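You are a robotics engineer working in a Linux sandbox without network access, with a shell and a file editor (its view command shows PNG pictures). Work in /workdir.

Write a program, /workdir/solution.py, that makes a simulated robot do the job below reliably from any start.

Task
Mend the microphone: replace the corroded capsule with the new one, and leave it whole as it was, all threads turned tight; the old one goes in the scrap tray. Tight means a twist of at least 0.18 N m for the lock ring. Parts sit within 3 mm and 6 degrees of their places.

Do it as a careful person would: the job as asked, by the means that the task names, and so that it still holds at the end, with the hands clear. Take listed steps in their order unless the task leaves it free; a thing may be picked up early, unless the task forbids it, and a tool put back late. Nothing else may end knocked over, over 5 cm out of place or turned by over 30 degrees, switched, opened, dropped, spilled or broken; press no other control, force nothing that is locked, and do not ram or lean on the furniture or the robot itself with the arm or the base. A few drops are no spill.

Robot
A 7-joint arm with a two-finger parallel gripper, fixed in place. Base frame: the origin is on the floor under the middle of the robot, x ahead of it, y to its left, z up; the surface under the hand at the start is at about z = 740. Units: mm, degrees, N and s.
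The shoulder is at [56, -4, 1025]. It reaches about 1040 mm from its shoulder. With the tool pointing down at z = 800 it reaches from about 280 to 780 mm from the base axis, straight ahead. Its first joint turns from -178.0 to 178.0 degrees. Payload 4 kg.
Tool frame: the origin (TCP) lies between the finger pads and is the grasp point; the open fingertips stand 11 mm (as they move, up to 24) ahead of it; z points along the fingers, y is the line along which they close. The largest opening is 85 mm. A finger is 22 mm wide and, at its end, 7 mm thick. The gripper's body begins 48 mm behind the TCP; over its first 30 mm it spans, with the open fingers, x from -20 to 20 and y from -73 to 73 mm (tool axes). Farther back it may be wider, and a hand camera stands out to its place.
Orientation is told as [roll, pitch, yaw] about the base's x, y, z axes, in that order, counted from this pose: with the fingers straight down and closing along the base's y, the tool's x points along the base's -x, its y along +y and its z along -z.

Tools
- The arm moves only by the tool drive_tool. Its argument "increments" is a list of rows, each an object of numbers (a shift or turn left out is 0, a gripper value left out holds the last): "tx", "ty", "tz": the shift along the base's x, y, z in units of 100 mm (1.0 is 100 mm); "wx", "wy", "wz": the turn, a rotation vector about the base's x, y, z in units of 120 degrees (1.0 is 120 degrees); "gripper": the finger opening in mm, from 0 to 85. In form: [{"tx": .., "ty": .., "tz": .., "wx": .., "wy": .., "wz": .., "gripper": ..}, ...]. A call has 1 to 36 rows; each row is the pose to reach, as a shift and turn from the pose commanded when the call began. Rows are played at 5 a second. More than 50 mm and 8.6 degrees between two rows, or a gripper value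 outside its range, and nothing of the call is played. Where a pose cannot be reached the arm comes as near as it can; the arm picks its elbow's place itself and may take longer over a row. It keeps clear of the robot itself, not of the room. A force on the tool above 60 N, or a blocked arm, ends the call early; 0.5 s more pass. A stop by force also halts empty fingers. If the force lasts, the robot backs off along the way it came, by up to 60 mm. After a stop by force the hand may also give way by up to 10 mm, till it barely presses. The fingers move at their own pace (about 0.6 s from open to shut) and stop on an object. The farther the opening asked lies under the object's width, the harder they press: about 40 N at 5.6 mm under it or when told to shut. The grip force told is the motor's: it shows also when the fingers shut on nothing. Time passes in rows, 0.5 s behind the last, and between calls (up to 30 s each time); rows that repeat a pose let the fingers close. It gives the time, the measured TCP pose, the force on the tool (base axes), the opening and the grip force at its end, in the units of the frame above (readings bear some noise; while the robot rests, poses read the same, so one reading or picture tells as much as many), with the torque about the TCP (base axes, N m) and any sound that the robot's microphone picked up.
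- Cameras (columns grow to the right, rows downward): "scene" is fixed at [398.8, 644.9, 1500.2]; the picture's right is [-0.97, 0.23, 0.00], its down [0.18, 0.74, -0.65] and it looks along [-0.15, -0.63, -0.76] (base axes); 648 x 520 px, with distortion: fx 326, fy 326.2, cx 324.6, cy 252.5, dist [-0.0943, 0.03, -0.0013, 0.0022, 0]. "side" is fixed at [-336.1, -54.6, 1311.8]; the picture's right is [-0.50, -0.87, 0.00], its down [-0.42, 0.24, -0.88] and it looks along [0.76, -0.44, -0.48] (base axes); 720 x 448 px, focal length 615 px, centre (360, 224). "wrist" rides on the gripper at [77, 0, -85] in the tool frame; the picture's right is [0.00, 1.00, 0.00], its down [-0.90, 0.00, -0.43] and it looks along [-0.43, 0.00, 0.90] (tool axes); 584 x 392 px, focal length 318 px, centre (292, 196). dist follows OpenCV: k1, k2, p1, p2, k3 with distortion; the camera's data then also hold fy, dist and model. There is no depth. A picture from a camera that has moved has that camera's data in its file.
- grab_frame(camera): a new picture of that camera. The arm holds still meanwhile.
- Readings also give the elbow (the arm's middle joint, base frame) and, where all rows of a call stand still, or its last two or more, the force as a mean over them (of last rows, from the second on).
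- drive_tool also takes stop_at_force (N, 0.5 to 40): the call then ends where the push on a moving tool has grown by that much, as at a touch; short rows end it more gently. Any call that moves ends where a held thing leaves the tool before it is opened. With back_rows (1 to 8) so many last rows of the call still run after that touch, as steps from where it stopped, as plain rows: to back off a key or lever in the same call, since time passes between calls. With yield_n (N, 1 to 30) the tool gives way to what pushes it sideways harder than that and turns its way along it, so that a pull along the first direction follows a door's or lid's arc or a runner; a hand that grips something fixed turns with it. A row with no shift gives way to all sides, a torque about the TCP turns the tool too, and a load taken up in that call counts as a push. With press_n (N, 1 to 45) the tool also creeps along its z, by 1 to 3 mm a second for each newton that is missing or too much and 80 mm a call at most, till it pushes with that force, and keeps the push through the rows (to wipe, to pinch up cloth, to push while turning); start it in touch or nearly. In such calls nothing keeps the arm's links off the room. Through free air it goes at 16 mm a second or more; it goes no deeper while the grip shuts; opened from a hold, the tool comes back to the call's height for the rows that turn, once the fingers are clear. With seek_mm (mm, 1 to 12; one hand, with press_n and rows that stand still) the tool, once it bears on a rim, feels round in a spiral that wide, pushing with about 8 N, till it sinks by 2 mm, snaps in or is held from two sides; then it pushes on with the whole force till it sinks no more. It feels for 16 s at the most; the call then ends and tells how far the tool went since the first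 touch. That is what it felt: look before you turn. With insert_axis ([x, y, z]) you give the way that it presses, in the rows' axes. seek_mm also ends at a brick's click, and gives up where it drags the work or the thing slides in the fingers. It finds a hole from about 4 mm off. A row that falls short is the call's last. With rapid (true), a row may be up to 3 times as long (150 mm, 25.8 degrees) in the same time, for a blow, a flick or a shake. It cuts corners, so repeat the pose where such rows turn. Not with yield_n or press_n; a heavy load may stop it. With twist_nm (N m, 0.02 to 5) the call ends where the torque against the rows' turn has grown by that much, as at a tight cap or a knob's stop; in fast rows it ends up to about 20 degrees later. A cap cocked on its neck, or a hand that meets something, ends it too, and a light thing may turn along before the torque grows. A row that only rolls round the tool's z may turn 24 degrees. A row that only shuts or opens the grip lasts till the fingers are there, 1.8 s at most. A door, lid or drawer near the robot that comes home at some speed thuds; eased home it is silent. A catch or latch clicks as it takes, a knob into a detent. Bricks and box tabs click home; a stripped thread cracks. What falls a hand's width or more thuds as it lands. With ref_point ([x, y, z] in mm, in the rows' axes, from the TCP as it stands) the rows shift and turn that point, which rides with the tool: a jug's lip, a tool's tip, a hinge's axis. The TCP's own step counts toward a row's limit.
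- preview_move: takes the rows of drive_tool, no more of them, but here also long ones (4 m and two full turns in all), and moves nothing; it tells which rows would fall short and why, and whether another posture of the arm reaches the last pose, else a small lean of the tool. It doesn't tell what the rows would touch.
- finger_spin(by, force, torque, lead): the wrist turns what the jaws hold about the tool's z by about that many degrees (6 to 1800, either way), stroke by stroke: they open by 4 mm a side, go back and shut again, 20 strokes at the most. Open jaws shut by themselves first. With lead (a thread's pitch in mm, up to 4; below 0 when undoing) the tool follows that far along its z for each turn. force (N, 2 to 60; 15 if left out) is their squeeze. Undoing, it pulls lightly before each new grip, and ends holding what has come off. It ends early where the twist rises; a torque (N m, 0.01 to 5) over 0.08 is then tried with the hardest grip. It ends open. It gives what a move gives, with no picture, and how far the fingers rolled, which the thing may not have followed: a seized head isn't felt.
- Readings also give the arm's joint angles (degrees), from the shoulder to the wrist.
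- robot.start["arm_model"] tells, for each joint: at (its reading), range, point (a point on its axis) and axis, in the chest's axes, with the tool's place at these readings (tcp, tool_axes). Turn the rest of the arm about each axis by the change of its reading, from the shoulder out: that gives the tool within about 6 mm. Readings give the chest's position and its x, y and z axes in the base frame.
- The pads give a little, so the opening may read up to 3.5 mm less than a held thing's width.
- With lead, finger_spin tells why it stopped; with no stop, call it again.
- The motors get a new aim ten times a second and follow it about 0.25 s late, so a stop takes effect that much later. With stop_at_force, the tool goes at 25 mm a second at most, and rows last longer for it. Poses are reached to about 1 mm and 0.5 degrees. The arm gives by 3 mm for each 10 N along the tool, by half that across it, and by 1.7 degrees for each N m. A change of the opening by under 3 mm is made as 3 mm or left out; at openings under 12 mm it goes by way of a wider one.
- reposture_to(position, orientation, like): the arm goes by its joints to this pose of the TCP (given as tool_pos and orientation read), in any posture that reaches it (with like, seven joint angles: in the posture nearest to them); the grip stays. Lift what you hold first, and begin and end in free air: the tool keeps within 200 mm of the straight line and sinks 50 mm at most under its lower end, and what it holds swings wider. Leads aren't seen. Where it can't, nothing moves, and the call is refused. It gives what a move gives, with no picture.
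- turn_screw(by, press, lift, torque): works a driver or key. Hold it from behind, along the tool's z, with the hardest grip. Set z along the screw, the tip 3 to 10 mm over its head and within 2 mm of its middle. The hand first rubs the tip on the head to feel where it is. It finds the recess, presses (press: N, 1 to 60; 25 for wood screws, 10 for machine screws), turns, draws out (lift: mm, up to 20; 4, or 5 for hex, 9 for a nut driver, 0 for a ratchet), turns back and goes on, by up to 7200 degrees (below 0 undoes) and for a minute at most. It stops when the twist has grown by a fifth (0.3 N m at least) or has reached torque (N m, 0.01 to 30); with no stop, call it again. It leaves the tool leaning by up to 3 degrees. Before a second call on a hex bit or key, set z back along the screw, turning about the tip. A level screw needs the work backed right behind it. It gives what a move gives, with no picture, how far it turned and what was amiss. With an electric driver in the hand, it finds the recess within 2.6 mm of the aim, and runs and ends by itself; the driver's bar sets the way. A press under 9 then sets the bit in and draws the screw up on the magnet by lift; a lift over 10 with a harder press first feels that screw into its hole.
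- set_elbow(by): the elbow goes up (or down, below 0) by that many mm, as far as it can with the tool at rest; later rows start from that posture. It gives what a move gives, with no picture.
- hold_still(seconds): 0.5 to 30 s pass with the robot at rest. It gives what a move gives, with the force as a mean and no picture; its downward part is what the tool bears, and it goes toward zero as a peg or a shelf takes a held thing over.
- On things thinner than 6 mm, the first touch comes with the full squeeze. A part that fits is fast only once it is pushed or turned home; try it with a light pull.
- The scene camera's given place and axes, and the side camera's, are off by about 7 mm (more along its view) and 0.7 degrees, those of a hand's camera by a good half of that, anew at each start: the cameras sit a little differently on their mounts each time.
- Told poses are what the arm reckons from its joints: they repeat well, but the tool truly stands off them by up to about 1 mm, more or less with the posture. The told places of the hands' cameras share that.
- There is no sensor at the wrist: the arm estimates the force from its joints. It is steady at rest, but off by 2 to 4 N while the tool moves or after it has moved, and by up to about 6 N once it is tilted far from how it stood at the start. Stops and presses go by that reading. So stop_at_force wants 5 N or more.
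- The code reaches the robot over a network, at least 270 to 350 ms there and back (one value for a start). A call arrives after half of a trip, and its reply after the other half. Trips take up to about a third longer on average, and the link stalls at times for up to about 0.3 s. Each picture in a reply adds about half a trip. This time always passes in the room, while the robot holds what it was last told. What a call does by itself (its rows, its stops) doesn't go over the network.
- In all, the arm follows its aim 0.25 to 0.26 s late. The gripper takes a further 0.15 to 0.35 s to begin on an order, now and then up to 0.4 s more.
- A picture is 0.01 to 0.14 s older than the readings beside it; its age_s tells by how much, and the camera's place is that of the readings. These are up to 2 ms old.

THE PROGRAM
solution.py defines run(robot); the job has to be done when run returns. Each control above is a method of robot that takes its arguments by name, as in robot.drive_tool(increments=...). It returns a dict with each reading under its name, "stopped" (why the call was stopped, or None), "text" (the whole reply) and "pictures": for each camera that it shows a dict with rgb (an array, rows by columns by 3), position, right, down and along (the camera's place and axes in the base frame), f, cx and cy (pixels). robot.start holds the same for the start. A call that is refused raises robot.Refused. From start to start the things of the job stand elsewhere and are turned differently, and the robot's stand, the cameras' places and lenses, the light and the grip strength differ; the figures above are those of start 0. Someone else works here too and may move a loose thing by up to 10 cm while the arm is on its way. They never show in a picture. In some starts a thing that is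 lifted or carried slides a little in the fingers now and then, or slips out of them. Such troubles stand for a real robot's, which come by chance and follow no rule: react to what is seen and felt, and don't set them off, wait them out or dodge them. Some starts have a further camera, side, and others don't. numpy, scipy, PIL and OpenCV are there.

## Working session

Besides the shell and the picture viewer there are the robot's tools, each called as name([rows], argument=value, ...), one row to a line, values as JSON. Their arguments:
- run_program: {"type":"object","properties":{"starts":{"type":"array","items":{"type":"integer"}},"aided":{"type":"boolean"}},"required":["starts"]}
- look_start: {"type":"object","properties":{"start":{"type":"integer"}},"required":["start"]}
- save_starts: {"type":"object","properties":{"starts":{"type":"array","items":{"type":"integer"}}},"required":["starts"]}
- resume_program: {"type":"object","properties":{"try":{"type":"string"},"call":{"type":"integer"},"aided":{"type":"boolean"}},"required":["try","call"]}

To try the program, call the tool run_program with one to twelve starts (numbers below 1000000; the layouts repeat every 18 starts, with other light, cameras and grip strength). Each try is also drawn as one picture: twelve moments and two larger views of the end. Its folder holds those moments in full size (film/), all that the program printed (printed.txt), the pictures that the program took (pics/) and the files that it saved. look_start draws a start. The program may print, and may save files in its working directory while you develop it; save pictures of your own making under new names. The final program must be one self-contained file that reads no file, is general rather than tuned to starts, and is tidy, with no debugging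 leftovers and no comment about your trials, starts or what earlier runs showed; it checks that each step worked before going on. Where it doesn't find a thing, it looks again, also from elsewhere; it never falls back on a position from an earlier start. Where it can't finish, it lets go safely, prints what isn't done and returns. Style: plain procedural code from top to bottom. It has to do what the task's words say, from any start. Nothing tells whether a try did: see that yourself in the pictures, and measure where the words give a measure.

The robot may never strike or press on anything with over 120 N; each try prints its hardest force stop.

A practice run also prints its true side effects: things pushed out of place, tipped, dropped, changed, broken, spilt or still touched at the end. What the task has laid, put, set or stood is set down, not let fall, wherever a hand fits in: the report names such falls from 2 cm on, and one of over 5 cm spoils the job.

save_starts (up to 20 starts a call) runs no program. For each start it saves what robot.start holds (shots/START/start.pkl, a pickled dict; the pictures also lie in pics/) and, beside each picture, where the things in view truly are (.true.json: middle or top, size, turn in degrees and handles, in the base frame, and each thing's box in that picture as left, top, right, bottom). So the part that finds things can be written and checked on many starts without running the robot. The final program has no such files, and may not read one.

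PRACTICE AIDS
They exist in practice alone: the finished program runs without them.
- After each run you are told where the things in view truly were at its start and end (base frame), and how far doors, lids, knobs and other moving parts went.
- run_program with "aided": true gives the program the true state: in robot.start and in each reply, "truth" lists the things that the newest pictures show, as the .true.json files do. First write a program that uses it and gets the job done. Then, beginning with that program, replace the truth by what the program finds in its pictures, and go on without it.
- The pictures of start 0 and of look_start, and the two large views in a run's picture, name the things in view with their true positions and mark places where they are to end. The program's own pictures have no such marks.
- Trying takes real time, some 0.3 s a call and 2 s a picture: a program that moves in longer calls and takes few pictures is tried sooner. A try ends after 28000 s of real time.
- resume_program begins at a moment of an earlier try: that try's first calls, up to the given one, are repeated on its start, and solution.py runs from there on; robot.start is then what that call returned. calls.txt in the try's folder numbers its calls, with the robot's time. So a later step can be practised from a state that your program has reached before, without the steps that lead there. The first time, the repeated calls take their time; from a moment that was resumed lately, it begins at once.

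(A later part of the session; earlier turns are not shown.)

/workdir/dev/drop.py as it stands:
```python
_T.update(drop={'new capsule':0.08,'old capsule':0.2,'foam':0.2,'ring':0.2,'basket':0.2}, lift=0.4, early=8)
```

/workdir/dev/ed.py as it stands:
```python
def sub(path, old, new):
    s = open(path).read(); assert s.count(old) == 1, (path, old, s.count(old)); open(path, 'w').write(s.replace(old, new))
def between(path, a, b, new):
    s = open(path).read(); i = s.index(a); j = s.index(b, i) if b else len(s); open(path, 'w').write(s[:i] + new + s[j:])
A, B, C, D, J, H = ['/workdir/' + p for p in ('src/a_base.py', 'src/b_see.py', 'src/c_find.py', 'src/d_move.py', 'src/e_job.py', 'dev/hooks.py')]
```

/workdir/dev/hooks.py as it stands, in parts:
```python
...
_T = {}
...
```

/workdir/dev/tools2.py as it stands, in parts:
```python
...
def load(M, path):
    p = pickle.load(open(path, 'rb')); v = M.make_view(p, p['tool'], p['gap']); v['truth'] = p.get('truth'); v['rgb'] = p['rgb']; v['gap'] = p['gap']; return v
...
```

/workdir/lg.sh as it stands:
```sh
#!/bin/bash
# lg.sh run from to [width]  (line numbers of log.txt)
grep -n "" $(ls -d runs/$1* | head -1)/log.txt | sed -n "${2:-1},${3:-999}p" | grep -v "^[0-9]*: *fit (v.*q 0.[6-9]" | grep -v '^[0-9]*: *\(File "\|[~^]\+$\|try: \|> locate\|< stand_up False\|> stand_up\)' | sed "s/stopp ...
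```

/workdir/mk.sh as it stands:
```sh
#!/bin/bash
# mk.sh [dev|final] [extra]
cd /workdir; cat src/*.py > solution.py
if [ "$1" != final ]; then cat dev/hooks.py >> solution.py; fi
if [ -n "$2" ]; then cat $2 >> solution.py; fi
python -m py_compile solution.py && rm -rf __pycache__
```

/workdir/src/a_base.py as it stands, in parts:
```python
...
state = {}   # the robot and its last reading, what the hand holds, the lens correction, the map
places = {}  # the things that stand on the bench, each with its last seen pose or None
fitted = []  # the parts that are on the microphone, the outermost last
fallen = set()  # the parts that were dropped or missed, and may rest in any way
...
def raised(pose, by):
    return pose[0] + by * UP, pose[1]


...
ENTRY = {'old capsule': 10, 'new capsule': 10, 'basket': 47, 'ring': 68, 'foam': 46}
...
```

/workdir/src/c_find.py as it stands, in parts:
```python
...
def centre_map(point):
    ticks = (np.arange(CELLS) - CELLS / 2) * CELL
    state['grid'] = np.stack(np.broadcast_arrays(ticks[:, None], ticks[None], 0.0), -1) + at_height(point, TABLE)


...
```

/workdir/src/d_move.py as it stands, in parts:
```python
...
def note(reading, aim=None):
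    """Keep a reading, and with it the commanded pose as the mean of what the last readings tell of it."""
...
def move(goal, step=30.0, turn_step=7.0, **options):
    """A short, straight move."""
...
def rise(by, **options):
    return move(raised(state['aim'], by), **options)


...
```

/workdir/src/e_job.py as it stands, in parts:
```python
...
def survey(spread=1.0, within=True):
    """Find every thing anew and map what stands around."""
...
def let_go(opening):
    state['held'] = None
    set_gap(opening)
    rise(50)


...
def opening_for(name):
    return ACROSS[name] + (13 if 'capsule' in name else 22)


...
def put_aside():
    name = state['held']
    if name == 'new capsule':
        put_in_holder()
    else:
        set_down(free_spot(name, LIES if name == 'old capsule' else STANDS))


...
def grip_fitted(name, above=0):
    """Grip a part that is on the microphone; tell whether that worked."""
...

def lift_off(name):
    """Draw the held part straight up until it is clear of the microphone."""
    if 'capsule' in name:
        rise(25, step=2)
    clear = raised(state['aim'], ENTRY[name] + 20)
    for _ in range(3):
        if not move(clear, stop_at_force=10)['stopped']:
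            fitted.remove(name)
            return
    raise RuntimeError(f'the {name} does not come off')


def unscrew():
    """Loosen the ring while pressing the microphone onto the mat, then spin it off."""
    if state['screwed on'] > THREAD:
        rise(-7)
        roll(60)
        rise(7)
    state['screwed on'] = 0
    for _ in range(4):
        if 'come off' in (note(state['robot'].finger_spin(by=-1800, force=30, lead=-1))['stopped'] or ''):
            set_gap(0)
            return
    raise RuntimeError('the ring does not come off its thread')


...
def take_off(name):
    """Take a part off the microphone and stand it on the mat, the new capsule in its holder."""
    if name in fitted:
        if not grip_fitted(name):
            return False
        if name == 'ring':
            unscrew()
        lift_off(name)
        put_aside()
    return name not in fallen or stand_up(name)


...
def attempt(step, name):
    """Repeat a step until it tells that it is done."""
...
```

```bash
cd /workdir && cat > dev/resume.py <<'E'
# resume.py RUN VIEW  -> prints python that restores the program's state from a saved view
import sys, pickle, glob, base64
p = pickle.load(open(sorted(glob.glob(f'/workdir/runs/{sys.argv[1]}*/v{int(sys.argv[2]):03d}.pkl'), key=len)[0], 'rb'))
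blob = base64.b64encode(pickle.dumps({k: p[k] for k in ('state', 'places', 'fitted', 'fallen')})).decode()
print(f'''
def _restore(robot):
    import base64
    p = _pk.loads(base64.b64decode("{blob}"))
    state.update({{'robot': robot, 'held': None, 'vacant': True, 'snapped': False, 'screwed on': np.inf, 'blocked': 0, 'narrowest': 4}})
    state.update(p['state']); places.clear(); places.update(p['places']); fitted[:] = p['fitted']; fallen.clear(); fallen.update(p['fallen'])
    centre_map(state['mat'][0]); note(robot.start); _T['truth'] = robot.start.get('truth')
''')
E
python dev/resume.py 025_start21 31 > dev/x4.py; cat >> dev/x4.py <<'E'
def _run(robot):
    _restore(robot); survey()
    attempt(stand_up, 'new capsule')
E
./mk.sh dev dev/x4.py
```

```text
(no output)
```

resume_program(try="025_start21", call=87, aided=true)

```text
start 21: the program ran to its end; ended at 355 s after 66 calls; force stops 0; side effects: none; picture: runs/026_start21/film.png
truly, at the start (base frame, mm): studio microphone middle [193.0, -520.0, 783.0], turned -178.0 degrees; foam windshield middle [193.0, -520.0, 862.0], turned -178.0 degrees; capsule middle [48.0, -685.0, 753.0], turned 13.0 degrees; lock ring middle [193.0, -520.0, 820.0], turned -178.0 degrees; scrap tray top [375.0, -635.0, 744.0], turned 0.0 degrees; terminal nut middle [460.0, -400.0, 748.0], turned 180.0 degrees; terminal nut middle [460.0, -460.0, 748.0], turned 180.0 degrees; lamp lens middle [530.0, -460.0, 749.0], turned 180.0 degrees; fuse cap middle [460.0, -525.0, 753.0], turned 180.0 degrees; pointer knob middle [530.0, -525.0, 748.0], turned -180.0 degrees; pointer knob middle [460.0, -590.0, 748.0], turned -180.0 degrees; pointer knob middle [530.0, -590.0, 748.0], turned -180.0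 degrees
truly, at the end (base frame, mm): studio microphone middle [193.0, -520.0, 783.0], turned -178.0 degrees; foam windshield middle [193.0, -520.0, 862.0], turned -178.0 degrees; capsule middle [56.0, -627.0, 773.0], turned 81.0 degrees; lock ring middle [193.0, -520.0, 820.0], turned -178.0 degrees; scrap tray top [375.0, -635.0, 744.0], turned 0.0 degrees; label middle [-75.0, -686.0, 815.0], turned 180.0 degrees; capsule holder middle [56.0, -627.0, 749.0], turned -155.0 degrees; label feeder middle [-75.0, -726.0, 777.0], turned 180.0 degrees; drive middle [-90.0, -597.0, 748.0], turned -178.0 degrees; leaflet middle [260.0, -851.0, 873.0], turned -180.0 degrees; master tape middle [-90.0, -415.0, 748.0], turned -177.0 degrees; mailer left inner wall middle [-212.0, -474.0, 741.0], turned to 0.0 degrees (shut 90.0, open 0.0); scrap tray middle [375.0, -635.0, 751.0], turned 180.0 degrees; mailer left wall top middle [-249.0, -474.0, 741.0], turned to 0.0 degrees (shut 90.0, open 0.0); mailer left back ear middle [-301.0, -561.0, 741.0], turned to 0.0 degrees (shut 90.0, open 0.0); mailer left lid wing middle [-307.0, -649.0, 741.0], turned to 0.0 degrees (shut 90.0, open 0.0)
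truly, parts that move: mailer left inner wall turns from 90 (shut) to 0 (open) degrees: 0 at the start, 0 to 0 on the way, 0 at the end; mailer left wall top turns from 90 (shut) to 0 (open) degrees: 0 at the start, 0 to 0 on the way, 0 at the end; mailer left outer wall turns from 90 (shut) to 0 (open) degrees: -0 at the start, -0 to -0 on the way, -0 at the end; mailer left lid wing turns from 90 (shut) to 0 (open) degrees: 0 at the start, 0 to 0 on the way, 0 at the end; mailer left back ear turns from 90 (shut) to 0 (open) degrees: 0 at the start, 0 to 0 on the way, 0 at the end
calls 66 pics 17 sim 354.6 real 103
```

```bash
cd /workdir && ./lg.sh 026_start21 1 60
```

```text
1: > survey #0 t199
5: fit (v1, v2, v3) moved [2.5 0.6 0. ] turn [4.8 -0.4 -9. ] q 0.29
6: search new capsule <[159.8 -641.9 756.1] yaw -4.5 tilt 79.0> [0.8, 0.77, 0.76, 0.76, 0.76] T [169.0, -642.0, 755.0] y-5.0 t79
9: search new capsule <[159.3 -642. 756.1] yaw -4.8 tilt 79.0> [0.7, 0.7, 0.7, 0.69, 0.69] T [169.0, -642.0, 755.0] y-5.0 t79
11: < locate (v4, v5) <[159.2 -642. 756.1] yaw -4.5 tilt 79.0> T [169.0, -642.0, 755.0] y-5.0 t79
12: > tip_over new capsule #12 t228
13: < best_of (18.72, <[157.5 -661.9 787.9] yaw -4.9 tilt 0.0>, [0.1 1. -0. ])
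14: < descend -0.13
15: !! MOVED new capsule #15 [169. -642. 755.] -> T [171.0, -619.0, 750.0] y75.0 t100 tool <[160. -638.2 789.2] yaw -4.7 tilt 0.1>
19: search new capsule None [0.37, 0.37, 0.36, 0.34, 0.33] T [172.0, -619.0, 750.0] y75.0 t100
20: fit (v6, v7) moved [3.3 3.4 0. ] turn [0.1 -0. -0. ] q 0.21
21: search new capsule <[162.7 -617. 749. ] yaw -104.9 tilt 77.7> [0.72, 0.72, 0.66, 0.66, 0.56] T [172.0, -619.0, 750.0] y75.0 t100
22: search new capsule <[162.8 -617. 749. ] yaw -104.4 tilt 76.9> [0.75, 0.75, 0.75, 0.73, 0.72] T [172.0, -619.0, 750.0] y75.0 t100
24: < locate (v8, v9) <[162.8 -617. 749. ] yaw -104.4 tilt 76.7> T [172.0, -619.0, 750.0] y75.0 t100
25: < best_of (12.41, <[157.1 -618.6 765.5] yaw -164.4 tilt 0.0>, 46.00, 33)
27: < descend -0.40
28: < close_on True hold <[-6. 0. 16.5] yaw -60.0 tilt 76.7> world <[161.8 -617.4 749.4] yaw -104.1 tilt 76.8> T [172.0, -619.0, 751.0] y75.0 t100 gap 33.60 41.00
29: < best_of (35.47, <[163.9 -657.5 749. ] yaw -110.0 tilt 80.0>)
30: > set_down <[163.9 -657.5 749. ] yaw -110.0 tilt 80.0> #33 t280
31: #37 {s7} t 290.80 [159.1, -659.1, 767.0] F [1.2, -0.5, 2.3] Mz 0.19 gap 33.60 40.90 STOP
32: < descend 1.22
36: search new capsule <[164.4 -657.5 749. ] yaw -111.0 tilt 76.4> [0.78, 0.78, 0.73, 0.73, 0.63] T [173.0, -660.0, 750.0] y69.0 t100
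38: < locate (v11, v12) <[164.5 -657.5 749. ] yaw -111.0 tilt 76.2> T [173.0, -660.0, 750.0] y69.0 t100
39: < best_of (30, <[164.5 -657.5 749. ] yaw -111.0 tilt 76.2>)
42: < locate (v13) <[55.3 -627.5 740. ] yaw 25.2 tilt 0.0> T [56.0, -627.0, 749.0] y-155.0 t0
44: < descend -0.60
45: < close_on True hold <[-6.4 -0. 18.1] yaw 90.0 tilt 48.8> world <[163.3 -657.9 748.9] yaw -110.0 tilt 76.0> T [173.0, -661.0, 751.0] y69.0 t100 gap 32.80 40.60
46: < best_of (25, <[55.3 -627.5 782. ] yaw -100.0 tilt 0.0>)
47: fit (v15) moved [0.4 0.1 0.1] turn [0.3 -20.4 -0.2] q 0.14
48: fit (v15) moved [0.1 -0.1 0.2] turn [1.3 4.5 -1.6] q 0.12
49: fit (v15) moved [-0.1 0. 1.6] turn [-0.3 8.8 0.5] q 0.09
50: fit (v15) moved [2.7 0.1 1.5] turn [-0.1 0.1 0.2] q 0.47
52: fit (v15) moved [-0.9 0.1 0.6] turn [0.6 -0.4 -0.6] q 0.08
53: fit (v15) moved [0.9 0.1 1.9] turn [-0.4 -7.7 0.4] q 0.17
59: fit (v15) moved [-1.9 0.1 1.2] turn [-0.5 -3.5 0.5] q 0.43
60: fit (v15) moved [1.9 -0.1 -4.1] turn [0.2 -1.2 -0.2] q 0.27
```

```bash
cd /workdir/dev && cat > p2.py <<'E'
from ed import *
between(J, 'def lift_off(name):', 'def unscrew', '''def lift_off(name):
    """Draw the held part straight up until it is clear of the microphone; let go of it if it sticks."""
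    if 'capsule' in name:
        rise(25, step=2)
    clear = raised(state['aim'], ENTRY[name] + 20)
    for _ in range(3):
        if not move(clear, stop_at_force=10)['stopped']:
            fitted.remove(name)
            return True
    let_go(opening_for(name))
    return False


''')
sub(J, '''            unscrew()
        lift_off(name)
        put_aside()''', '''            unscrew()
        if not lift_off(name):
            return False
        put_aside()''')
sub(J, '''        if not grip_fitted(name):
            return False
        lift_off(name)
        lay_in_tray''', '''        if not (grip_fitted(name) and lift_off(name)):
            return False
        lay_in_tray''')
sub(J, '''        lift_off(name)
        put_aside()
        return False
    let_go(40)''', '''        if lift_off(name):
            put_aside()
        return False
    let_go(40)''')
sub(J, '''            lift_off(name)
            put_aside()
            return False''', '''            if lift_off(name):
                put_aside()
            return False''')
E
python p2.py && cd .. && ./mk.sh dev dev/drop.py
```

```text
(no output)
```

run_program(starts=[12,13,14,15,19,25,34,35,36,37], aided=true)

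```text
start 12: the program ran to its end; ended at 625 s after 226 calls; force stops 0; side effects: none; picture: runs/027_start12/film.png
truly, at the start (base frame, mm): studio microphone middle [125.0, -526.0, 783.0], turned 177.0 degrees; foam windshield middle [125.0, -526.0, 862.0], turned 177.0 degrees; capsule middle [78.0, -668.0, 750.0], turned -119.0 degrees; lock ring middle [125.0, -526.0, 820.0], turned 177.0 degrees; scrap tray top [275.0, -635.0, 744.0], turned 0.0 degrees; terminal nut middle [360.0, -400.0, 748.0], turned 180.0 degrees; terminal nut middle [360.0, -460.0, 748.0], turned 180.0 degrees; lamp lens middle [430.0, -460.0, 749.0], turned 180.0 degrees
truly, at the end (base frame, mm): studio microphone middle [125.0, -526.0, 783.0], turned 178.0 degrees; mesh basket middle [125.0, -526.0, 850.0], turned 176.0 degrees; foam windshield middle [124.0, -657.0, 768.0], turned 177.0 degrees; capsule middle [-32.0, -626.0, 773.0], turned -99.0 degrees; lock ring middle [54.0, -511.0, 757.0], turned 90.0 degrees; scrap tray top [275.0, -635.0, 744.0], turned 0.0 degrees; capsule holder middle [-30.0, -625.0, 749.0], turned 180.0 degrees; safety tape middle [-190.0, -507.0, 748.0], turned 176.0 degrees; drive middle [-190.0, -597.0, 748.0], turned -178.0 degrees; scrap tray middle [275.0, -635.0, 751.0], turned 180.0 degrees; master tape middle [-190.0, -415.0, 748.0], turned -177.0 degrees; label middle [-175.0, -686.0, 815.0], turned 180.0 degrees; label feeder middle [-175.0, -726.0, 777.0], turned 180.0 degrees; fuse cap middle [360.0, -525.0, 753.0], turned 180.0 degrees; terminal nut middle [360.0, -460.0, 748.0], turned 180.0 degrees; leaflet middle [133.0, -845.0, 873.0], turned 178.0 degrees
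truly, parts that move: mailer left inner wall turns from 90 (shut) to 0 (open) degrees: 0 at the start, 0 to 0 on the way, 0 at the end; mailer left wall top turns from 90 (shut) to 0 (open) degrees: 0 at the start, 0 to 0 on the way, 0 at the end; mailer left back ear turns from 90 (shut) to 0 (open) degrees: 0 at the start, 0 to 0 on the way, 0 at the end
the new capsule slipped out of the fingers
the ring slipped out of the fingers
not done: the ring could not be handled; not on the microphone: new capsule, ring, foam
calls 225 pics 70 sim 624.6 real 464

start 13: the program ran to its end; ended at 453 s after 153 calls; force stops 0; side effects: none; picture: runs/027_start13/film.png
truly, at the start (base frame, mm): studio microphone middle [438.0, -289.0, 783.0], turned -142.0 degrees; foam windshield middle [438.0, -289.0, 862.0], turned -142.0 degrees; capsule middle [359.0, -468.0, 750.0], turned -109.0 degrees; lock ring middle [438.0, -289.0, 820.0], turned -142.0 degrees; scrap tray top [573.0, -184.0, 744.0], turned 45.0 degrees; label middle [290.0, -538.0, 815.0], turned -135.0 degrees; safety tape middle [153.0, -422.0, 748.0], turned -139.0 degrees; drive middle [217.0, -486.0, 748.0], turned -133.0 degrees; capsule holder middle [350.0, -393.0, 749.0], turned -135.0 degrees; master tape middle [88.0, -357.0, 748.0], turned -132.0 degrees; label feeder middle [319.0, -566.0, 777.0], turned -135.0 degrees; mailer left inner wall middle [43.0, -485.0, 741.0], turned to 0.0 degrees (shut 90.0, open 0.0); mailer left wall top middle [17.0, -511.0, 741.0], turned to 0.0 degrees (shut 90.0, open 0.0); mailer left outer wall middle [-10.0, -538.0, 741.0], turned to -0.0 degrees (shut 90.0, open 0.0); mailer left back ear middle [42.0, -609.0, 741.0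], turned to 0.0 degrees (shut 90.0, open 0.0); mailer left lid wing middle [100.0, -676.0, 741.0], turned to 0.0 degrees (shut 90.0, open 0.0)
truly, at the end (base frame, mm): studio microphone middle [438.0, -289.0, 783.0], turned -142.0 degrees; mesh basket middle [438.0, -289.0, 850.0], turned -141.0 degrees; foam windshield middle [416.0, -161.0, 768.0], turned -132.0 degrees; capsule middle [349.0, -392.0, 773.0], turned -78.0 degrees; lock ring middle [357.0, -267.0, 755.0], turned -88.0 degrees; scrap tray top [573.0, -184.0, 744.0], turned 45.0 degrees; capsule holder middle [350.0, -393.0, 749.0], turned -135.0 degrees; label middle [290.0, -538.0, 815.0], turned -135.0 degrees; scrap tray middle [573.0, -184.0, 751.0], turned -135.0 degrees; leaflet middle [616.0, -447.0, 873.0], turned -135.0 degrees; safety tape middle [153.0, -422.0, 748.0], turned -139.0 degrees; drive middle [217.0, -486.0, 748.0], turned -133.0 degrees; label feeder middle [319.0, -566.0, 777.0], turned -135.0 degrees; master tape middle [88.0, -357.0, 748.0], turned -132.0 degrees; fuse cap middle [555.0, -46.0, 753.0], turned -135.0 degrees; screening can middle [651.0, -142.0, 769.0], turned -135.0 degrees
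truly, parts that move: mailer left inner wall turns from 90 (shut) to 0 (open) degrees: 0 at the start, 0 to 0 on the way, 0 at the end; mailer left wall top turns from 90 (shut) to 0 (open) degrees: 0 at the start, 0 to 0 on the way, 0 at the end; mailer left outer wall turns from 90 (shut) to 0 (open) degrees: -0 at the start, -0 to -0 on the way, -0 at the end; mailer left back ear turns from 90 (shut) to 0 (open) degrees: 0 at the start, 0 to 0 on the way, 0 at the end; mailer left lid wing turns from 90 (shut) to 0 (open) degrees: 0 at the start, 0 to 0 on the way, 0 at the end
the ring slipped out of the fingers
not done: there is no room to turn the ring over; not on the microphone: new capsule, ring, foam
calls 152 pics 37 sim 453.3 real 391

start 14: the program ran to its end; ended at 961 s after 357 calls; force stops 0; side effects: mc worn was dropped, not set down; picture: runs/027_start14/film.png
truly, at the start (base frame, mm): studio microphone middle [175.0, -571.0, 783.0], turned -163.0 degrees; foam windshield middle [175.0, -571.0, 862.0], turned -163.0 degrees; capsule middle [183.0, -447.0, 750.0], turned 112.0 degrees; lock ring middle [175.0, -571.0, 820.0], turned -163.0 degrees; scrap tray top [325.0, -585.0, 744.0], turned 0.0 degrees; master tape middle [-140.0, -365.0, 748.0], turned -177.0 degrees; safety tape middle [-140.0, -457.0, 748.0], turned 176.0 degrees; mailer left inner wall middle [-262.0, -424.0, 741.0], turned to 0.0 degrees (shut 90.0, open 0.0); drive middle [-140.0, -547.0, 748.0], turned -178.0 degrees; label middle [-125.0, -636.0, 815.0], turned 180.0 degrees; mailer left wall top middle [-299.0, -424.0, 741.0], turned to 0.0 degrees (shut 90.0, open 0.0); mailer left outer wall middle [-337.0, -424.0, 741.0],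 turned to -0.0 degrees (shut 90.0, open 0.0); mailer left front ear middle [-351.0, -336.0, 741.0], turned to -0.0 degrees (shut 90.0, open 0.0); capsule holder middle [20.0, -575.0, 749.0], turned -180.0 degrees; mailer left back ear middle [-351.0, -511.0, 741.0], turned to 0.0 degrees (shut 90.0, open 0.0); label feeder middle [-125.0, -676.0, 777.0], turned 180.0 degrees
truly, at the end (base frame, mm): studio microphone middle [175.0, -570.0, 783.0], turned -162.0 degrees; foam windshield middle [175.0, -571.0, 862.0], turned -160.0 degrees; capsule middle [175.0, -570.0, 841.0], turned -162.0 degrees; lock ring middle [175.0, -570.0, 820.0], turned 7.0 degrees; corroded capsule middle [255.0, -642.0, 750.0], turned -124.0 degrees; scrap tray top [325.0, -585.0, 744.0], turned 0.0 degrees; leaflet middle [191.0, -783.0, 873.0], turned -178.0 degrees; capsule holder middle [21.0, -575.0, 749.0], turned -179.0 degrees; scrap tray middle [325.0, -585.0, 751.0], turned 180.0 degrees; screening can middle [410.0, -610.0, 769.0], turned -180.0 degrees; pointer knob middle [410.0, -540.0, 748.0], turned -180.0 degrees; fuse cap middle [410.0, -475.0, 753.0], turned 180.0 degrees; label middle [-125.0, -636.0, 815.0], turned 180.0 degrees; terminal nut middle [410.0, -410.0, 748.0], turned 180.0 degrees; screening can middle [480.0, -610.0, 769.0], turned -180.0 degrees; label feeder middle [-125.0, -676.0, 777.0], turned 180.0 degrees
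truly, parts that move: mailer left inner wall turns from 90 (shut) to 0 (open) degrees: 0 at the start, 0 to 0 on the way, 0 at the end; mailer left wall top turns from 90 (shut) to 0 (open) degrees: 0 at the start, 0 to 0 on the way, 0 at the end; mailer left outer wall turns from 90 (shut) to 0 (open) degrees: -0 at the start, -0 to -0 on the way, -0 at the end; mailer left front ear turns from 90 (shut) to 0 (open) degrees: -0 at the start, -0 to -0 on the way, -0 at the end; mailer left back ear turns from 90 (shut) to 0 (open) degrees: 0 at the start, 0 to 0 on the way, 0 at the end; mailer left lid wing turns from 90 (shut) to 0 (open) degrees: 0 at the start, 0 to 0 on the way, 0 at the end
the foam slipped out of the fingers
the basket slipped out of the fingers
the old capsule slipped out of the fingers
the new capsule slipped out of the fingers
the microphone is mended
calls 353 pics 79 sim 961.0 real 767

start 15: the program ran to its end; ended at 898 s after 308 calls; force stops 0; side effects: none; picture: runs/027_start15/film.png
truly, at the start (base frame, mm): studio microphone middle [214.0, -605.0, 783.0], turned -170.0 degrees; foam windshield middle [214.0, -605.0, 862.0], turned -170.0 degrees; capsule middle [191.0, -444.0, 750.0], turned 71.0 degrees; lock ring middle [214.0, -605.0, 820.0], turned -170.0 degrees; scrap tray top [375.0, -585.0, 744.0], turned 0.0 degrees; terminal nut middle [460.0, -350.0, 748.0], turned 180.0 degrees; terminal nut middle [460.0, -410.0, 748.0], turned 180.0 degrees
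truly, at the end (base frame, mm): studio microphone middle [214.0, -605.0, 783.0], turned -118.0 degrees; foam windshield middle [214.0, -605.0, 862.0], turned -171.0 degrees; capsule middle [214.0, -605.0, 841.0], turned -118.0 degrees; lock ring middle [214.0, -605.0, 820.0], turned -32.0 degrees; corroded capsule middle [394.0, -585.0, 754.0], turned 91.0 degrees; scrap tray top [375.0, -585.0, 744.0], turned 0.0 degrees; leaflet middle [220.0, -791.0, 873.0], turned 180.0 degrees; capsule holder middle [70.0, -575.0, 749.0], turned -180.0 degrees; scrap tray middle [375.0, -585.0, 751.0], turned -180.0 degrees; screening can middle [460.0, -610.0, 769.0], turned -180.0 degrees; label middle [-75.0, -636.0, 815.0], turned 180.0 degrees; pointer knob middle [460.0, -540.0, 748.0], turned -180.0 degrees; fuse cap middle [460.0, -475.0, 753.0], turned 180.0 degrees; label feeder middle [-75.0, -676.0, 777.0], turned 180.0 degrees; screening can middle [530.0, -610.0, 769.0], turned -180.0 degrees; drive middle [-90.0, -547.0, 748.0], turned -178.0 degrees
truly, parts that move: mailer left inner wall turns from 90 (shut) to 0 (open) degrees: 0 at the start, 0 to 0 on the way, 0 at the end; mailer left wall top turns from 90 (shut) to 0 (open) degrees: 0 at the start, 0 to 0 on the way, 0 at the end; mailer left back ear turns from 90 (shut) to 0 (open) degrees: 0 at the start, 0 to 0 on the way, 0 at the end
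the ring slipped out of the fingers
the basket slipped out of the fingers
the foam slipped out of the fingers
the microphone is mended
calls 305 pics 69 sim 897.7 real 735

start 19: the program ran to its end; ended at 849 s after 327 calls; force stops 0; side effects: none; picture: runs/027_start19/film.png
truly, at the start (base frame, mm): studio microphone middle [385.0, -309.0, 783.0], turned -139.0 degrees; foam windshield middle [385.0, -309.0, 862.0], turned -139.0 degrees; capsule middle [275.0, -491.0, 750.0], turned -58.0 degrees; lock ring middle [385.0, -309.0, 820.0], turned -139.0 degrees; scrap tray top [573.0, -255.0, 744.0], turned 45.0 degrees; scrap tray middle [573.0, -255.0, 751.0], turned -135.0 degrees; screening can middle [651.0, -212.0, 769.0], turned -135.0 degrees; fuse cap middle [555.0, -117.0, 753.0], turned -135.0 degrees; pointer knob middle [601.0, -163.0, 748.0], turned -135.0 degrees; terminal nut middle [509.0, -71.0, 748.0], turned -135.0 degrees; leaflet middle [622.0, -493.0, 873.0], turned -133.0 degrees; screening can middle [700.0, -163.0, 769.0], turned -135.0 degrees; pointer knob middle [651.0, -113.0, 748.0], turned -135.0 degrees; terminal nut middle [467.0, -28.0, 748.0], turned -135.0 degrees; pointer knob middle [605.0, -67.0, 748.0], turned -135.0 degrees; lamp lens middle [559.0, -21.0, 749.0], turned -135.0 degrees
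truly, at the end (base frame, mm): studio microphone middle [385.0, -310.0, 783.0], turned -139.0 degrees; mesh basket middle [498.0, -372.0, 770.0], turned -141.0 degrees; foam windshield middle [277.0, -392.0, 768.0], turned -165.0 degrees; capsule middle [346.0, -456.0, 773.0], turned 108.0 degrees; lock ring middle [438.0, -193.0, 748.0], turned 8.0 degrees; corroded capsule middle [385.0, -310.0, 851.0], turned 41.0 degrees; scrap tray top [573.0, -255.0, 744.0], turned 45.0 degrees; master tape middle [88.0, -428.0, 748.0], turned -132.0 degrees; safety tape middle [153.0, -493.0, 748.0], turned -139.0 degrees; label middle [290.0, -608.0, 815.0], turned -135.0 degrees; capsule holder middle [347.0, -455.0, 749.0], turned -140.0 degrees; drive middle [217.0, -556.0, 748.0], turned -133.0 degrees
truly, parts that move: mailer left inner wall turns from 90 (shut) to 0 (open) degrees: 0 at the start, 0 to 0 on the way, 0 at the end; mailer left wall top turns from 90 (shut) to 0 (open) degrees: 0 at the start, 0 to 0 on the way, 0 at the end; mailer left back ear turns from 90 (shut) to 0 (open) degrees: 0 at the start, 0 to 0 on the way, 0 at the end; mailer left outer wall turns from 90 (shut) to 0 (open) degrees: -0 at the start, -0 to -0 on the way, -0 at the end; mailer left lid wing turns from 90 (shut) to 0 (open) degrees: 0 at the start, 0 to 0 on the way, 0 at the end
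the new capsule slipped out of the fingers
the new capsule slipped out of the fingers
the foam slipped out of the fingers
the basket slipped out of the fingers
the old capsule slipped out of the fingers
not done: the old capsule was not found; not on the microphone: new capsule, basket, ring, foam
calls 323 pics 79 sim 848.6 real 623

start 25: the program ran to its end; ended at 676 s after 240 calls; force stops 0; side effects: none; picture: runs/027_start25/film.png
truly, at the start (base frame, mm): studio microphone middle [517.0, -248.0, 783.0], turned -145.0 degrees; foam windshield middle [517.0, -248.0, 862.0], turned -145.0 degrees; capsule middle [361.0, -395.0, 750.0], turned -48.0 degrees; lock ring middle [517.0, -248.0, 820.0], turned -145.0 degrees; scrap tray top [679.0, -148.0, 744.0], turned 45.0 degrees; label middle [396.0, -502.0, 815.0], turned -135.0 degrees; safety tape middle [260.0, -387.0, 748.0], turned -139.0 degrees; drive middle [323.0, -450.0, 748.0], turned -133.0 degrees; master tape middle [194.0, -322.0, 748.0], turned -132.0 degrees; mailer left inner wall middle [150.0, -449.0, 741.0], turned to 0.0 degrees (shut 90.0, open 0.0); mailer left wall top middle [123.0, -476.0, 741.0], turned to 0.0 degrees (shut 90.0, open 0.0); label feeder middle [425.0, -531.0, 777.0], turned -135.0 degrees; mailer left outer wall middle [97.0, -502.0, 741.0], turned to -0.0 degrees (shut 90.0, open 0.0); capsule holder middle [456.0, -357.0, 749.0], turned -135.0 degrees; mailer left back ear middle [148.0, -574.0, 741.0], turned to 0.0 degrees (shut 90.0, open 0.0); mailer left front ear middle [25.0, -451.0, 741.0], turned to -0.0 degrees (shut 90.0, open 0.0)
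truly, at the end (base frame, mm): studio microphone middle [516.0, -248.0, 783.0], turned -89.0 degrees; mesh basket middle [443.0, -145.0, 770.0], turned -80.0 degrees; foam windshield middle [384.0, -245.0, 768.0], turned -155.0 degrees; capsule middle [457.0, -357.0, 773.0], turned 100.0 degrees; lock ring middle [523.0, -105.0, 748.0], turned -115.0 degrees; corroded capsule middle [516.0, -248.0, 850.0], turned 91.0 degrees; scrap tray top [679.0, -148.0, 744.0], turned 45.0 degrees; master tape middle [194.0, -322.0, 748.0], turned -132.0 degrees; safety tape middle [260.0, -387.0, 748.0], turned -139.0 degrees; mailer left inner wall middle [150.0, -449.0, 741.0], turned to 0.0 degrees (shut 90.0, open 0.0); capsule holder middle [456.0, -357.0, 749.0], turned -135.0 degrees; drive middle [323.0, -450.0, 748.0], turned -133.0 degrees
truly, parts that move: mailer left inner wall turns from 90 (shut) to 0 (open) degrees: 0 at the start, 0 to 0 on the way, 0 at the end; mailer left wall top turns from 90 (shut) to 0 (open) degrees: 0 at the start, 0 to 0 on the way, 0 at the end; mailer left outer wall turns from 90 (shut) to 0 (open) degrees: -0 at the start, -0 to -0 on the way, -0 at the end; mailer left back ear turns from 90 (shut) to 0 (open) degrees: 0 at the start, 0 to 0 on the way, 0 at the end; mailer left front ear turns from 90 (shut) to 0 (open) degrees: -0 at the start, -0 to -0 on the way, -0 at the end; mailer left lid wing turns from 90 (shut) to 0 (open) degrees: 0 at the start, 0 to 0 on the way, 0 at the end
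the ring slipped out of the fingers
the old capsule slipped out of the fingers
not done: the old capsule was not found; not on the microphone: new capsule, basket, ring, foam
calls 238 pics 58 sim 676.1 real 513

start 34: the program ran to its end; ended at 717 s after 269 calls; force stops 0; side effects: mc worn was dropped, not set down; picture: runs/027_start34/film.png
truly, at the start (base frame, mm): studio microphone middle [144.0, -447.0, 783.0], turned 177.0 degrees; foam windshield middle [144.0, -447.0, 862.0], turned 177.0 degrees; capsule middle [174.0, -595.0, 750.0], turned 129.0 degrees; lock ring middle [144.0, -447.0, 820.0], turned 177.0 degrees; scrap tray top [275.0, -585.0, 744.0], turned 0.0 degrees; master tape middle [-190.0, -365.0, 748.0], turned -177.0 degrees; safety tape middle [-190.0, -457.0, 748.0], turned 176.0 degrees; label middle [-175.0, -636.0, 815.0], turned 180.0 degrees; drive middle [-190.0, -547.0, 748.0], turned -178.0 degrees; mailer left inner wall middle [-312.0, -424.0, 741.0], turned to 0.0 degrees (shut 90.0, open 0.0); capsule holder middle [-30.0, -575.0, 749.0], turned -180.0 degrees; mailer left wall top middle [-349.0, -424.0, 741.0], turned to 0.0 degrees (shut 90.0, open 0.0)
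truly, at the end (base frame, mm): studio microphone middle [143.0, -445.0, 783.0], turned 176.0 degrees; mesh basket middle [264.0, -408.0, 770.0], turned -161.0 degrees; foam windshield middle [104.0, -567.0, 768.0], turned 168.0 degrees; capsule middle [-31.0, -576.0, 773.0], turned -110.0 degrees; lock ring middle [25.0, -447.0, 748.0], turned 121.0 degrees; corroded capsule middle [298.0, -468.0, 755.0], turned 17.0 degrees; scrap tray top [275.0, -585.0, 744.0], turned 0.0 degrees; master tape middle [-190.0, -365.0, 748.0], turned -177.0 degrees; safety tape middle [-190.0, -457.0, 748.0], turned 176.0 degrees; label middle [-175.0, -636.0, 815.0], turned 180.0 degrees; drive middle [-190.0, -547.0, 748.0], turned -178.0 degrees; capsule holder middle [-30.0, -575.0, 749.0], turned 180.0 degrees
truly, parts that move: mailer left inner wall turns from 90 (shut) to 0 (open) degrees: 0 at the start, 0 to 0 on the way, 0 at the end; mailer left wall top turns from 90 (shut) to 0 (open) degrees: 0 at the start, 0 to 0 on the way, 0 at the end; mailer left outer wall turns from 90 (shut) to 0 (open) degrees: -0 at the start, -0 to -0 on the way, -0 at the end; mailer left back ear turns from 90 (shut) to 0 (open) degrees: 0 at the start, 0 to 0 on the way, 0 at the end; mailer left front ear turns from 90 (shut) to 0 (open) degrees: -0 at the start, -0 to -0 on the way, -0 at the end; mailer front wall turns from 90 (shut) to 0 (open) degrees: 0 at the start, 0 to 0 on the way, 0 at the end
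the new capsule slipped out of the fingers
the ring slipped out of the fingers
the old capsule slipped out of the fingers
not done: the old capsule was not found; not on the microphone: new capsule, basket, ring, foam
calls 267 pics 72 sim 717.1 real 540

start 35: the program ran to its end; ended at 1265 s after 471 calls; force stops 1, the hardest at 60 N; side effects: mc worn was dropped, not set down; picture: runs/027_start35/film.png
truly, at the start (base frame, mm): studio microphone middle [216.0, -597.0, 783.0], turned -168.0 degrees; foam windshield middle [216.0, -597.0, 862.0], turned -168.0 degrees; capsule middle [101.0, -626.0, 750.0], turned 8.0 degrees; lock ring middle [216.0, -597.0, 820.0], turned -168.0 degrees; scrap tray top [325.0, -735.0, 744.0], turned 0.0 degrees; master tape middle [-140.0, -515.0, 748.0], turned -177.0 degrees; safety tape middle [-140.0, -607.0, 748.0], turned 176.0 degrees; mailer left inner wall middle [-262.0, -574.0, 741.0], turned to 0.0 degrees (shut 90.0, open 0.0); mailer left front ear middle [-351.0, -486.0, 741.0], turned to -0.0 degrees (shut 90.0, open 0.0)
truly, at the end (base frame, mm): studio microphone middle [216.0, -596.0, 783.0], turned -168.0 degrees; foam windshield middle [215.0, -597.0, 862.0], turned -150.0 degrees; capsule middle [215.0, -597.0, 842.0], turned 12.0 degrees; lock ring middle [216.0, -596.0, 820.0], turned 174.0 degrees; corroded capsule middle [327.0, -735.0, 754.0], turned 90.0 degrees; scrap tray top [325.0, -729.0, 744.0], turned -1.0 degrees; terminal nut middle [366.0, -521.0, 748.0], turned -156.0 degrees; scrap tray middle [325.0, -729.0, 751.0], turned 179.0 degrees; fuse cap middle [410.0, -625.0, 753.0], turned 180.0 degrees; terminal nut middle [410.0, -560.0, 748.0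], turned 180.0 degrees; pointer knob middle [410.0, -690.0, 748.0], turned -180.0 degrees; screening can middle [410.0, -760.0, 769.0], turned -180.0 degrees; capsule holder middle [26.0, -725.0, 749.0], turned -176.0 degrees; leaflet middle [221.0, -911.0, 873.0], turned 180.0 degrees; pointer knob middle [480.0, -625.0, 748.0], turned -180.0 degrees; lamp lens middle [480.0, -560.0, 749.0], turned 180.0 degrees
truly, parts that move: mailer left inner wall turns from 90 (shut) to 0 (open) degrees: 0 at the start, 0 to 0 on the way, 0 at the end; mailer left front ear turns from 90 (shut) to 0 (open) degrees: -0 at the start, -0 to -0 on the way, -0 at the end; mailer left wall top turns from 90 (shut) to 0 (open) degrees: 0 at the start, 0 to 0 on the way, 0 at the end; mailer left back ear turns from 90 (shut) to 0 (open) degrees: 0 at the start, 0 to 0 on the way, 0 at the end; mailer left lid wing turns from 90 (shut) to 0 (open) degrees: 0 at the start, 0 to 0 on the way, 0 at the end; mailer left outer wall turns from 90 (shut) to 0 (open) degrees: -0 at the start, -0 to -0 on the way, -0 at the end
the new capsule slipped out of the fingers
the new capsule slipped out of the fingers
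the new capsule slipped out of the fingers
the foam slipped out of the fingers
the old capsule slipped out of the fingers
the basket slipped out of the fingers
the microphone is mended
calls 467 pics 115 sim 1264.8 real 935

start 36: the program ran to its end; ended at 965 s after 258 calls; force stops 0; side effects: none; picture: runs/027_start36/film.png
truly, at the start (base frame, mm): studio microphone middle [226.0, -388.0, 783.0], turned -167.0 degrees; foam windshield middle [226.0, -388.0, 862.0], turned -167.0 degrees; capsule middle [103.0, -546.0, 750.0], turned -20.0 degrees; lock ring middle [226.0, -388.0, 820.0], turned -167.0 degrees; scrap tray top [375.0, -535.0, 744.0], turned 0.0 degrees; label middle [-75.0, -586.0, 815.0], turned 180.0 degrees; capsule holder middle [48.0, -558.0, 749.0], turned -174.0 degrees; safety tape middle [-90.0, -407.0, 748.0], turned 176.0 degrees; drive middle [-90.0, -497.0, 748.0], turned -178.0 degrees; master tape middle [-90.0, -315.0, 748.0], turned -177.0 degrees; label feeder middle [-75.0, -626.0, 777.0], turned 180.0 degrees; leaflet middle [238.0, -730.0, 873.0], turned 176.0 degrees; mailer left inner wall middle [-212.0, -374.0, 741.0], turned to 0.0 degrees (shut 90.0, open 0.0); scrap tray middle [375.0, -535.0, 751.0], turned 180.0 degrees
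truly, at the end (base frame, mm): studio microphone middle [226.0, -388.0, 783.0], turned -167.0 degrees; mesh basket middle [226.0, -387.0, 850.0], turned 171.0 degrees; foam windshield middle [163.0, -498.0, 768.0], turned -178.0 degrees; capsule middle [226.0, -388.0, 841.0], turned 13.0 degrees; lock ring middle [226.0, -387.0, 831.0], turned 126.0 degrees; corroded capsule middle [393.0, -536.0, 754.0], turned -90.0 degrees; scrap tray top [375.0, -535.0, 744.0], turned 0.0 degrees; scrap tray middle [375.0, -535.0, 751.0], turned -180.0 degrees; fuse cap middle [460.0, -425.0, 753.0], turned 180.0 degrees; capsule holder middle [48.0, -558.0, 749.0], turned -174.0 degrees; pointer knob middle [460.0, -490.0, 748.0], turned -180.0 degrees; screening can middle [460.0, -560.0, 769.0], turned -180.0 degrees; pointer knob middle [530.0, -425.0, 748.0], turned -180.0 degrees; leaflet middle [238.0, -730.0, 873.0], turned 176.0 degrees; safety tape middle [-90.0, -407.0, 748.0], turned 176.0 degrees; pointer knob middle [530.0, -490.0, 748.0], turned -180.0 degrees
truly, parts that move: mailer left inner wall turns from 90 (shut) to 0 (open) degrees: 0 at the start, 0 to 0 on the way, 0 at the end; mailer left wall top turns from 90 (shut) to 0 (open) degrees: 0 at the start, 0 to 0 on the way, 0 at the end; mailer left lid wing turns from 90 (shut) to 0 (open) degrees: 0 at the start, 0 to 0 on the way, 0 at the end
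the ring slipped out of the fingers
the basket slipped out of the fingers
not done: the ring does not get tight; not on the microphone: foam
calls 256 pics 57 sim 964.8 real 959

start 37: the program ran to its end; ended at 760 s after 285 calls; force stops 0; side effects: none; picture: runs/027_start37/film.png
truly, at the start (base frame, mm): studio microphone middle [385.0, -309.0, 783.0], turned -139.0 degrees; foam windshield middle [385.0, -309.0, 862.0], turned -139.0 degrees; capsule middle [275.0, -491.0, 750.0], turned -58.0 degrees; lock ring middle [385.0, -309.0, 820.0], turned -139.0 degrees; scrap tray top [573.0, -255.0, 744.0], turned 45.0 degrees; safety tape middle [153.0, -493.0, 748.0], turned -139.0 degrees; master tape middle [88.0, -428.0, 748.0], turned -132.0 degrees; label middle [290.0, -609.0, 815.0], turned -135.0 degrees; capsule holder middle [350.0, -463.0, 749.0], turned -135.0 degrees; drive middle [217.0, -557.0, 748.0], turned -133.0 degrees; mailer left inner wall middle [43.0, -555.0, 741.0], turned to 0.0 degrees (shut 90.0, open 0.0); label feeder middle [319.0, -637.0, 777.0], turned -135.0 degrees; mailer left wall top middle [17.0, -582.0, 741.0], turned to 0.0 degrees (shut 90.0, open 0.0); mailer left outer wall middle [-10.0, -608.0, 741.0], turned to -0.0 degrees (shut 90.0, open 0.0); mailer left back ear middle [42.0, -680.0, 741.0], turned to 0.0 degrees (shut 90.0, open 0.0); mailer left front ear middle [-81.0, -557.0, 741.0], turned to -0.0 degrees (shut 90.0, open 0.0)
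truly, at the end (base frame, mm): studio microphone middle [385.0, -309.0, 783.0], turned -140.0 degrees; mesh basket middle [277.0, -413.0, 770.0], turned -159.0 degrees; foam windshield middle [236.0, -331.0, 768.0], turned 9.0 degrees; capsule middle [349.0, -465.0, 773.0], turned -71.0 degrees; lock ring middle [436.0, -192.0, 748.0], turned 7.0 degrees; corroded capsule middle [386.0, -312.0, 848.0], turned 123.0 degrees; scrap tray top [573.0, -255.0, 744.0], turned 45.0 degrees; terminal nut middle [467.0, -28.0, 748.0], turned -135.0 degrees; terminal nut middle [509.0, -71.0, 748.0], turned -135.0 degrees; fuse cap middle [555.0, -117.0, 753.0], turned -135.0 degrees; lamp lens middle [559.0, -21.0, 749.0], turned -135.0 degrees; pointer knob middle [601.0, -163.0, 748.0], turned -135.0 degrees; pointer knob middle [605.0, -67.0, 748.0], turned -135.0 degrees
truly, parts that move: mailer left inner wall turns from 90 (shut) to 0 (open) degrees: 0 at the start, 0 to 0 on the way, 0 at the end; mailer left wall top turns from 90 (shut) to 0 (open) degrees: 0 at the start, 0 to 0 on the way, 0 at the end; mailer left outer wall turns from 90 (shut) to 0 (open) degrees: -0 at the start, -0 to -0 on the way, -0 at the end; mailer left back ear turns from 90 (shut) to 0 (open) degrees: 0 at the start, 0 to 0 on the way, 0 at the end; mailer left front ear turns from 90 (shut) to 0 (open) degrees: -0 at the start, -0 to -0 on the way, -0 at the end; mailer left lid wing turns from 90 (shut) to 0 (open) degrees: 0 at the start, 0 to 0 on the way, 0 at the end
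the new capsule slipped out of the fingers
the foam slipped out of the fingers
the old capsule slipped out of the fingers
not done: the old capsule was not found; not on the microphone: new capsule, basket, ring, foam
calls 282 pics 75 sim 760.2 real 570
```

```bash
cd /workdir && for s in 19 25 37; do echo "== $s"; n=$(grep -n "DROP old" runs/027_start$s/log.txt | cut -d: -f1); ./lg.sh 027_start$s $((n-6)) $((n+22)) 210; done
```

```text
== 19
246: < locate (v60) <[386. -310. 740.] yaw 41.0 tilt 0.0> T [385.0, -310.0, 783.0] y-139.0 t0
247: < descend -0.60
248: < close_on True hold <[0. 0. 9.9] yaw -0.0 tilt 0.0> world <[385.5 -309.6 850.2] yaw 41.0 tilt 0.1> T [386.0, -310.0, 842.0] y41.0 t0 gap 12.00 44.80
249: > lift_off old capsule #270 t730
250: #271 {} t 733.60 [385.5, -310.0, 884.8] F [0.5, -0.3, -2.0] Mz -0.25 gap 12.00 44.90 ['heard: pop'] 
251: !! DROP old capsule row 1 [385.9, -309.5, 905.9] None None
252: !! SLID old capsule #272 in tool [0.2 0.7 18.1] -> [-0.4 -1.1 54.9] T [385.0, -309.0, 851.0] y41.0 t1 tool <[385.9 -309.5 905.9] yaw 41.0 tilt 0.1> gap 0.00
253: #272 {s10} t 737.60 [385.9, -309.5, 905.9] F [0.6, -1.8, -0.5] Mz -0.16 gap 0.00 36.40 the held thing left the tool
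254: #273 hold_still {'seconds': 1} t 739.50 [385.9, -309.5, 905.9] F [0.5, -1.7, -0.5] Mz -0.15 gap 0.00 35.40 
255: > find_lost #273 t740
259: < locate (v61) <[386. -310. 740.] yaw 175.2 tilt 0.0> T [385.0, -310.0, 783.0] y-139.0 t0
260: < descend -0.40
261: < close_on False hold <[0. 0. 9.9] yaw -0.0 tilt 0.0> world <[386. -310.3 900.2] yaw -4.9 tilt 0.2> gap 36.50 0.10
262: > survey #284 t761
270: < find_lost None ['microphone', 'holder', 'tray', 'new capsule', 'foam', 'ring', 'basket', 'old capsule'] []
271: > scrap old capsule #290 t771
272: > in_tray #290 t771
== 25
152: < locate (v33) <[516.7 -248.4 740. ] yaw 92.9 tilt 0.0> T [516.0, -248.0, 783.0] y-89.0 t0
153: < descend -0.50
154: < close_on True hold <[-0. 0. 9.9] yaw 180.0 tilt 0.0> world <[516.1 -248.5 849.9] yaw 92.4 tilt 0.1> T [516.0, -249.0, 842.0] y92.0 t0 gap 12.00 39.10
155: > lift_off old capsule #169 t514
156: #170 {} t 517.10 [516.8, -248.0, 885.2] F [0.9, 0.9, -0.5] Mz -0.04 gap 12.00 37.80 ['heard: pop'] 
157: !! DROP old capsule row 1 [516.6, -248.1, 902.8] None None
158: !! SLID old capsule #171 in tool [0.5 0.2 17.8] -> [0. -0.4 52.8] T [517.0, -248.0, 850.0] y91.0 t2 tool <[516.6 -248.1 902.8] yaw -87.1 tilt 0.1> gap 0.00
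159: #171 {s10} t 521.30 [516.6, -248.1, 902.8] F [1.6, 0.4, 1.7] Mz 0.05 gap 0.00 31.10 the held thing left the tool
160: #172 hold_still {'seconds': 1} t 523.10 [516.6, -248.1, 902.8] F [1.7, 0.3, 1.6] Mz 0.06 gap 0.00 31.40 
161: > find_lost #172 t523
165: < locate (v34) <[516.3 -248.1 740. ] yaw 44.3 tilt 0.0> T [516.0, -248.0, 783.0] y-89.0 t0
166: < descend -0.30
167: < close_on False hold <[-0. 0. 9.9] yaw 180.0 tilt 0.0> world <[516.2 -248.4 900. ] yaw -135.6 tilt 0.0> gap 36.00 0.00
168: > survey #183 t545
176: < find_lost None ['microphone', 'holder', 'tray', 'new capsule', 'foam', 'ring', 'basket', 'old capsule'] []
177: > scrap old capsule #189 t557
178: > in_tray #189 t557
== 37
209: < locate (v54) <[384.9 -310.4 740. ] yaw 39.0 tilt 0.0> T [386.0, -310.0, 783.0] y-139.0 t0
210: < descend 0.10
211: < close_on True hold <[0.1 0. 10. ] yaw 0.0 tilt 0.1> world <[384.8 -310.5 850. ] yaw 39.3 tilt 0.2> T [385.0, -309.0, 842.0] y39.0 t0 gap 12.00 50.00
212: > lift_off old capsule #224 t630
213: #225 {} t 633.80 [384.9, -310.5, 884.5] F [-0.5, -2.1, -1.8] Mz -0.14 gap 12.00 49.70 ['heard: pop'] 
214: !! DROP old capsule row 1 [385.1, -310.4, 912.6] None None
215: !! SLID old capsule #226 in tool [1.2 -1. 18. ] -> [3.8 5. 65.6] T [391.0, -312.0, 847.0] y110.0 t31 tool <[385.1 -310.4 912.6] yaw 39.0 tilt 0.2> gap 0.00
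216: #226 {s10} t 637.70 [385.1, -310.4, 912.6] F [-0.8, -1.7, -0.1] Mz -0.01 gap 0.00 39.80 the held thing left the tool
217: #227 hold_still {'seconds': 1} t 639.50 [385.1, -310.4, 912.6] F [-0.8, -1.7, -0.1] Mz -0.01 gap 0.00 40.30 
218: > find_lost #227 t640
222: < locate (v55) <[384.1 -310.1 740. ] yaw 149.7 tilt 0.0> T [385.0, -309.0, 783.0] y-140.0 t0
223: !! MOVED old capsule #235 [391. -312. 847.] -> T [386.0, -313.0, 848.0] y113.0 t21 tool <[384.5 -310.1 860.2] yaw -30.3 tilt 0.0>
224: < descend 0.20
225: < close_on False hold <[0.1 0. 10. ] yaw 0.0 tilt 0.1> world <[383.7 -310.4 900.1] yaw -30.4 tilt 0.3> gap 36.40 0.10
226: > survey #238 t660
234: < find_lost None ['microphone', 'holder', 'tray', 'new capsule', 'foam', 'ring', 'basket', 'old capsule'] []
235: > scrap old capsule #244 t670
236: > in_tray #244 t670
```

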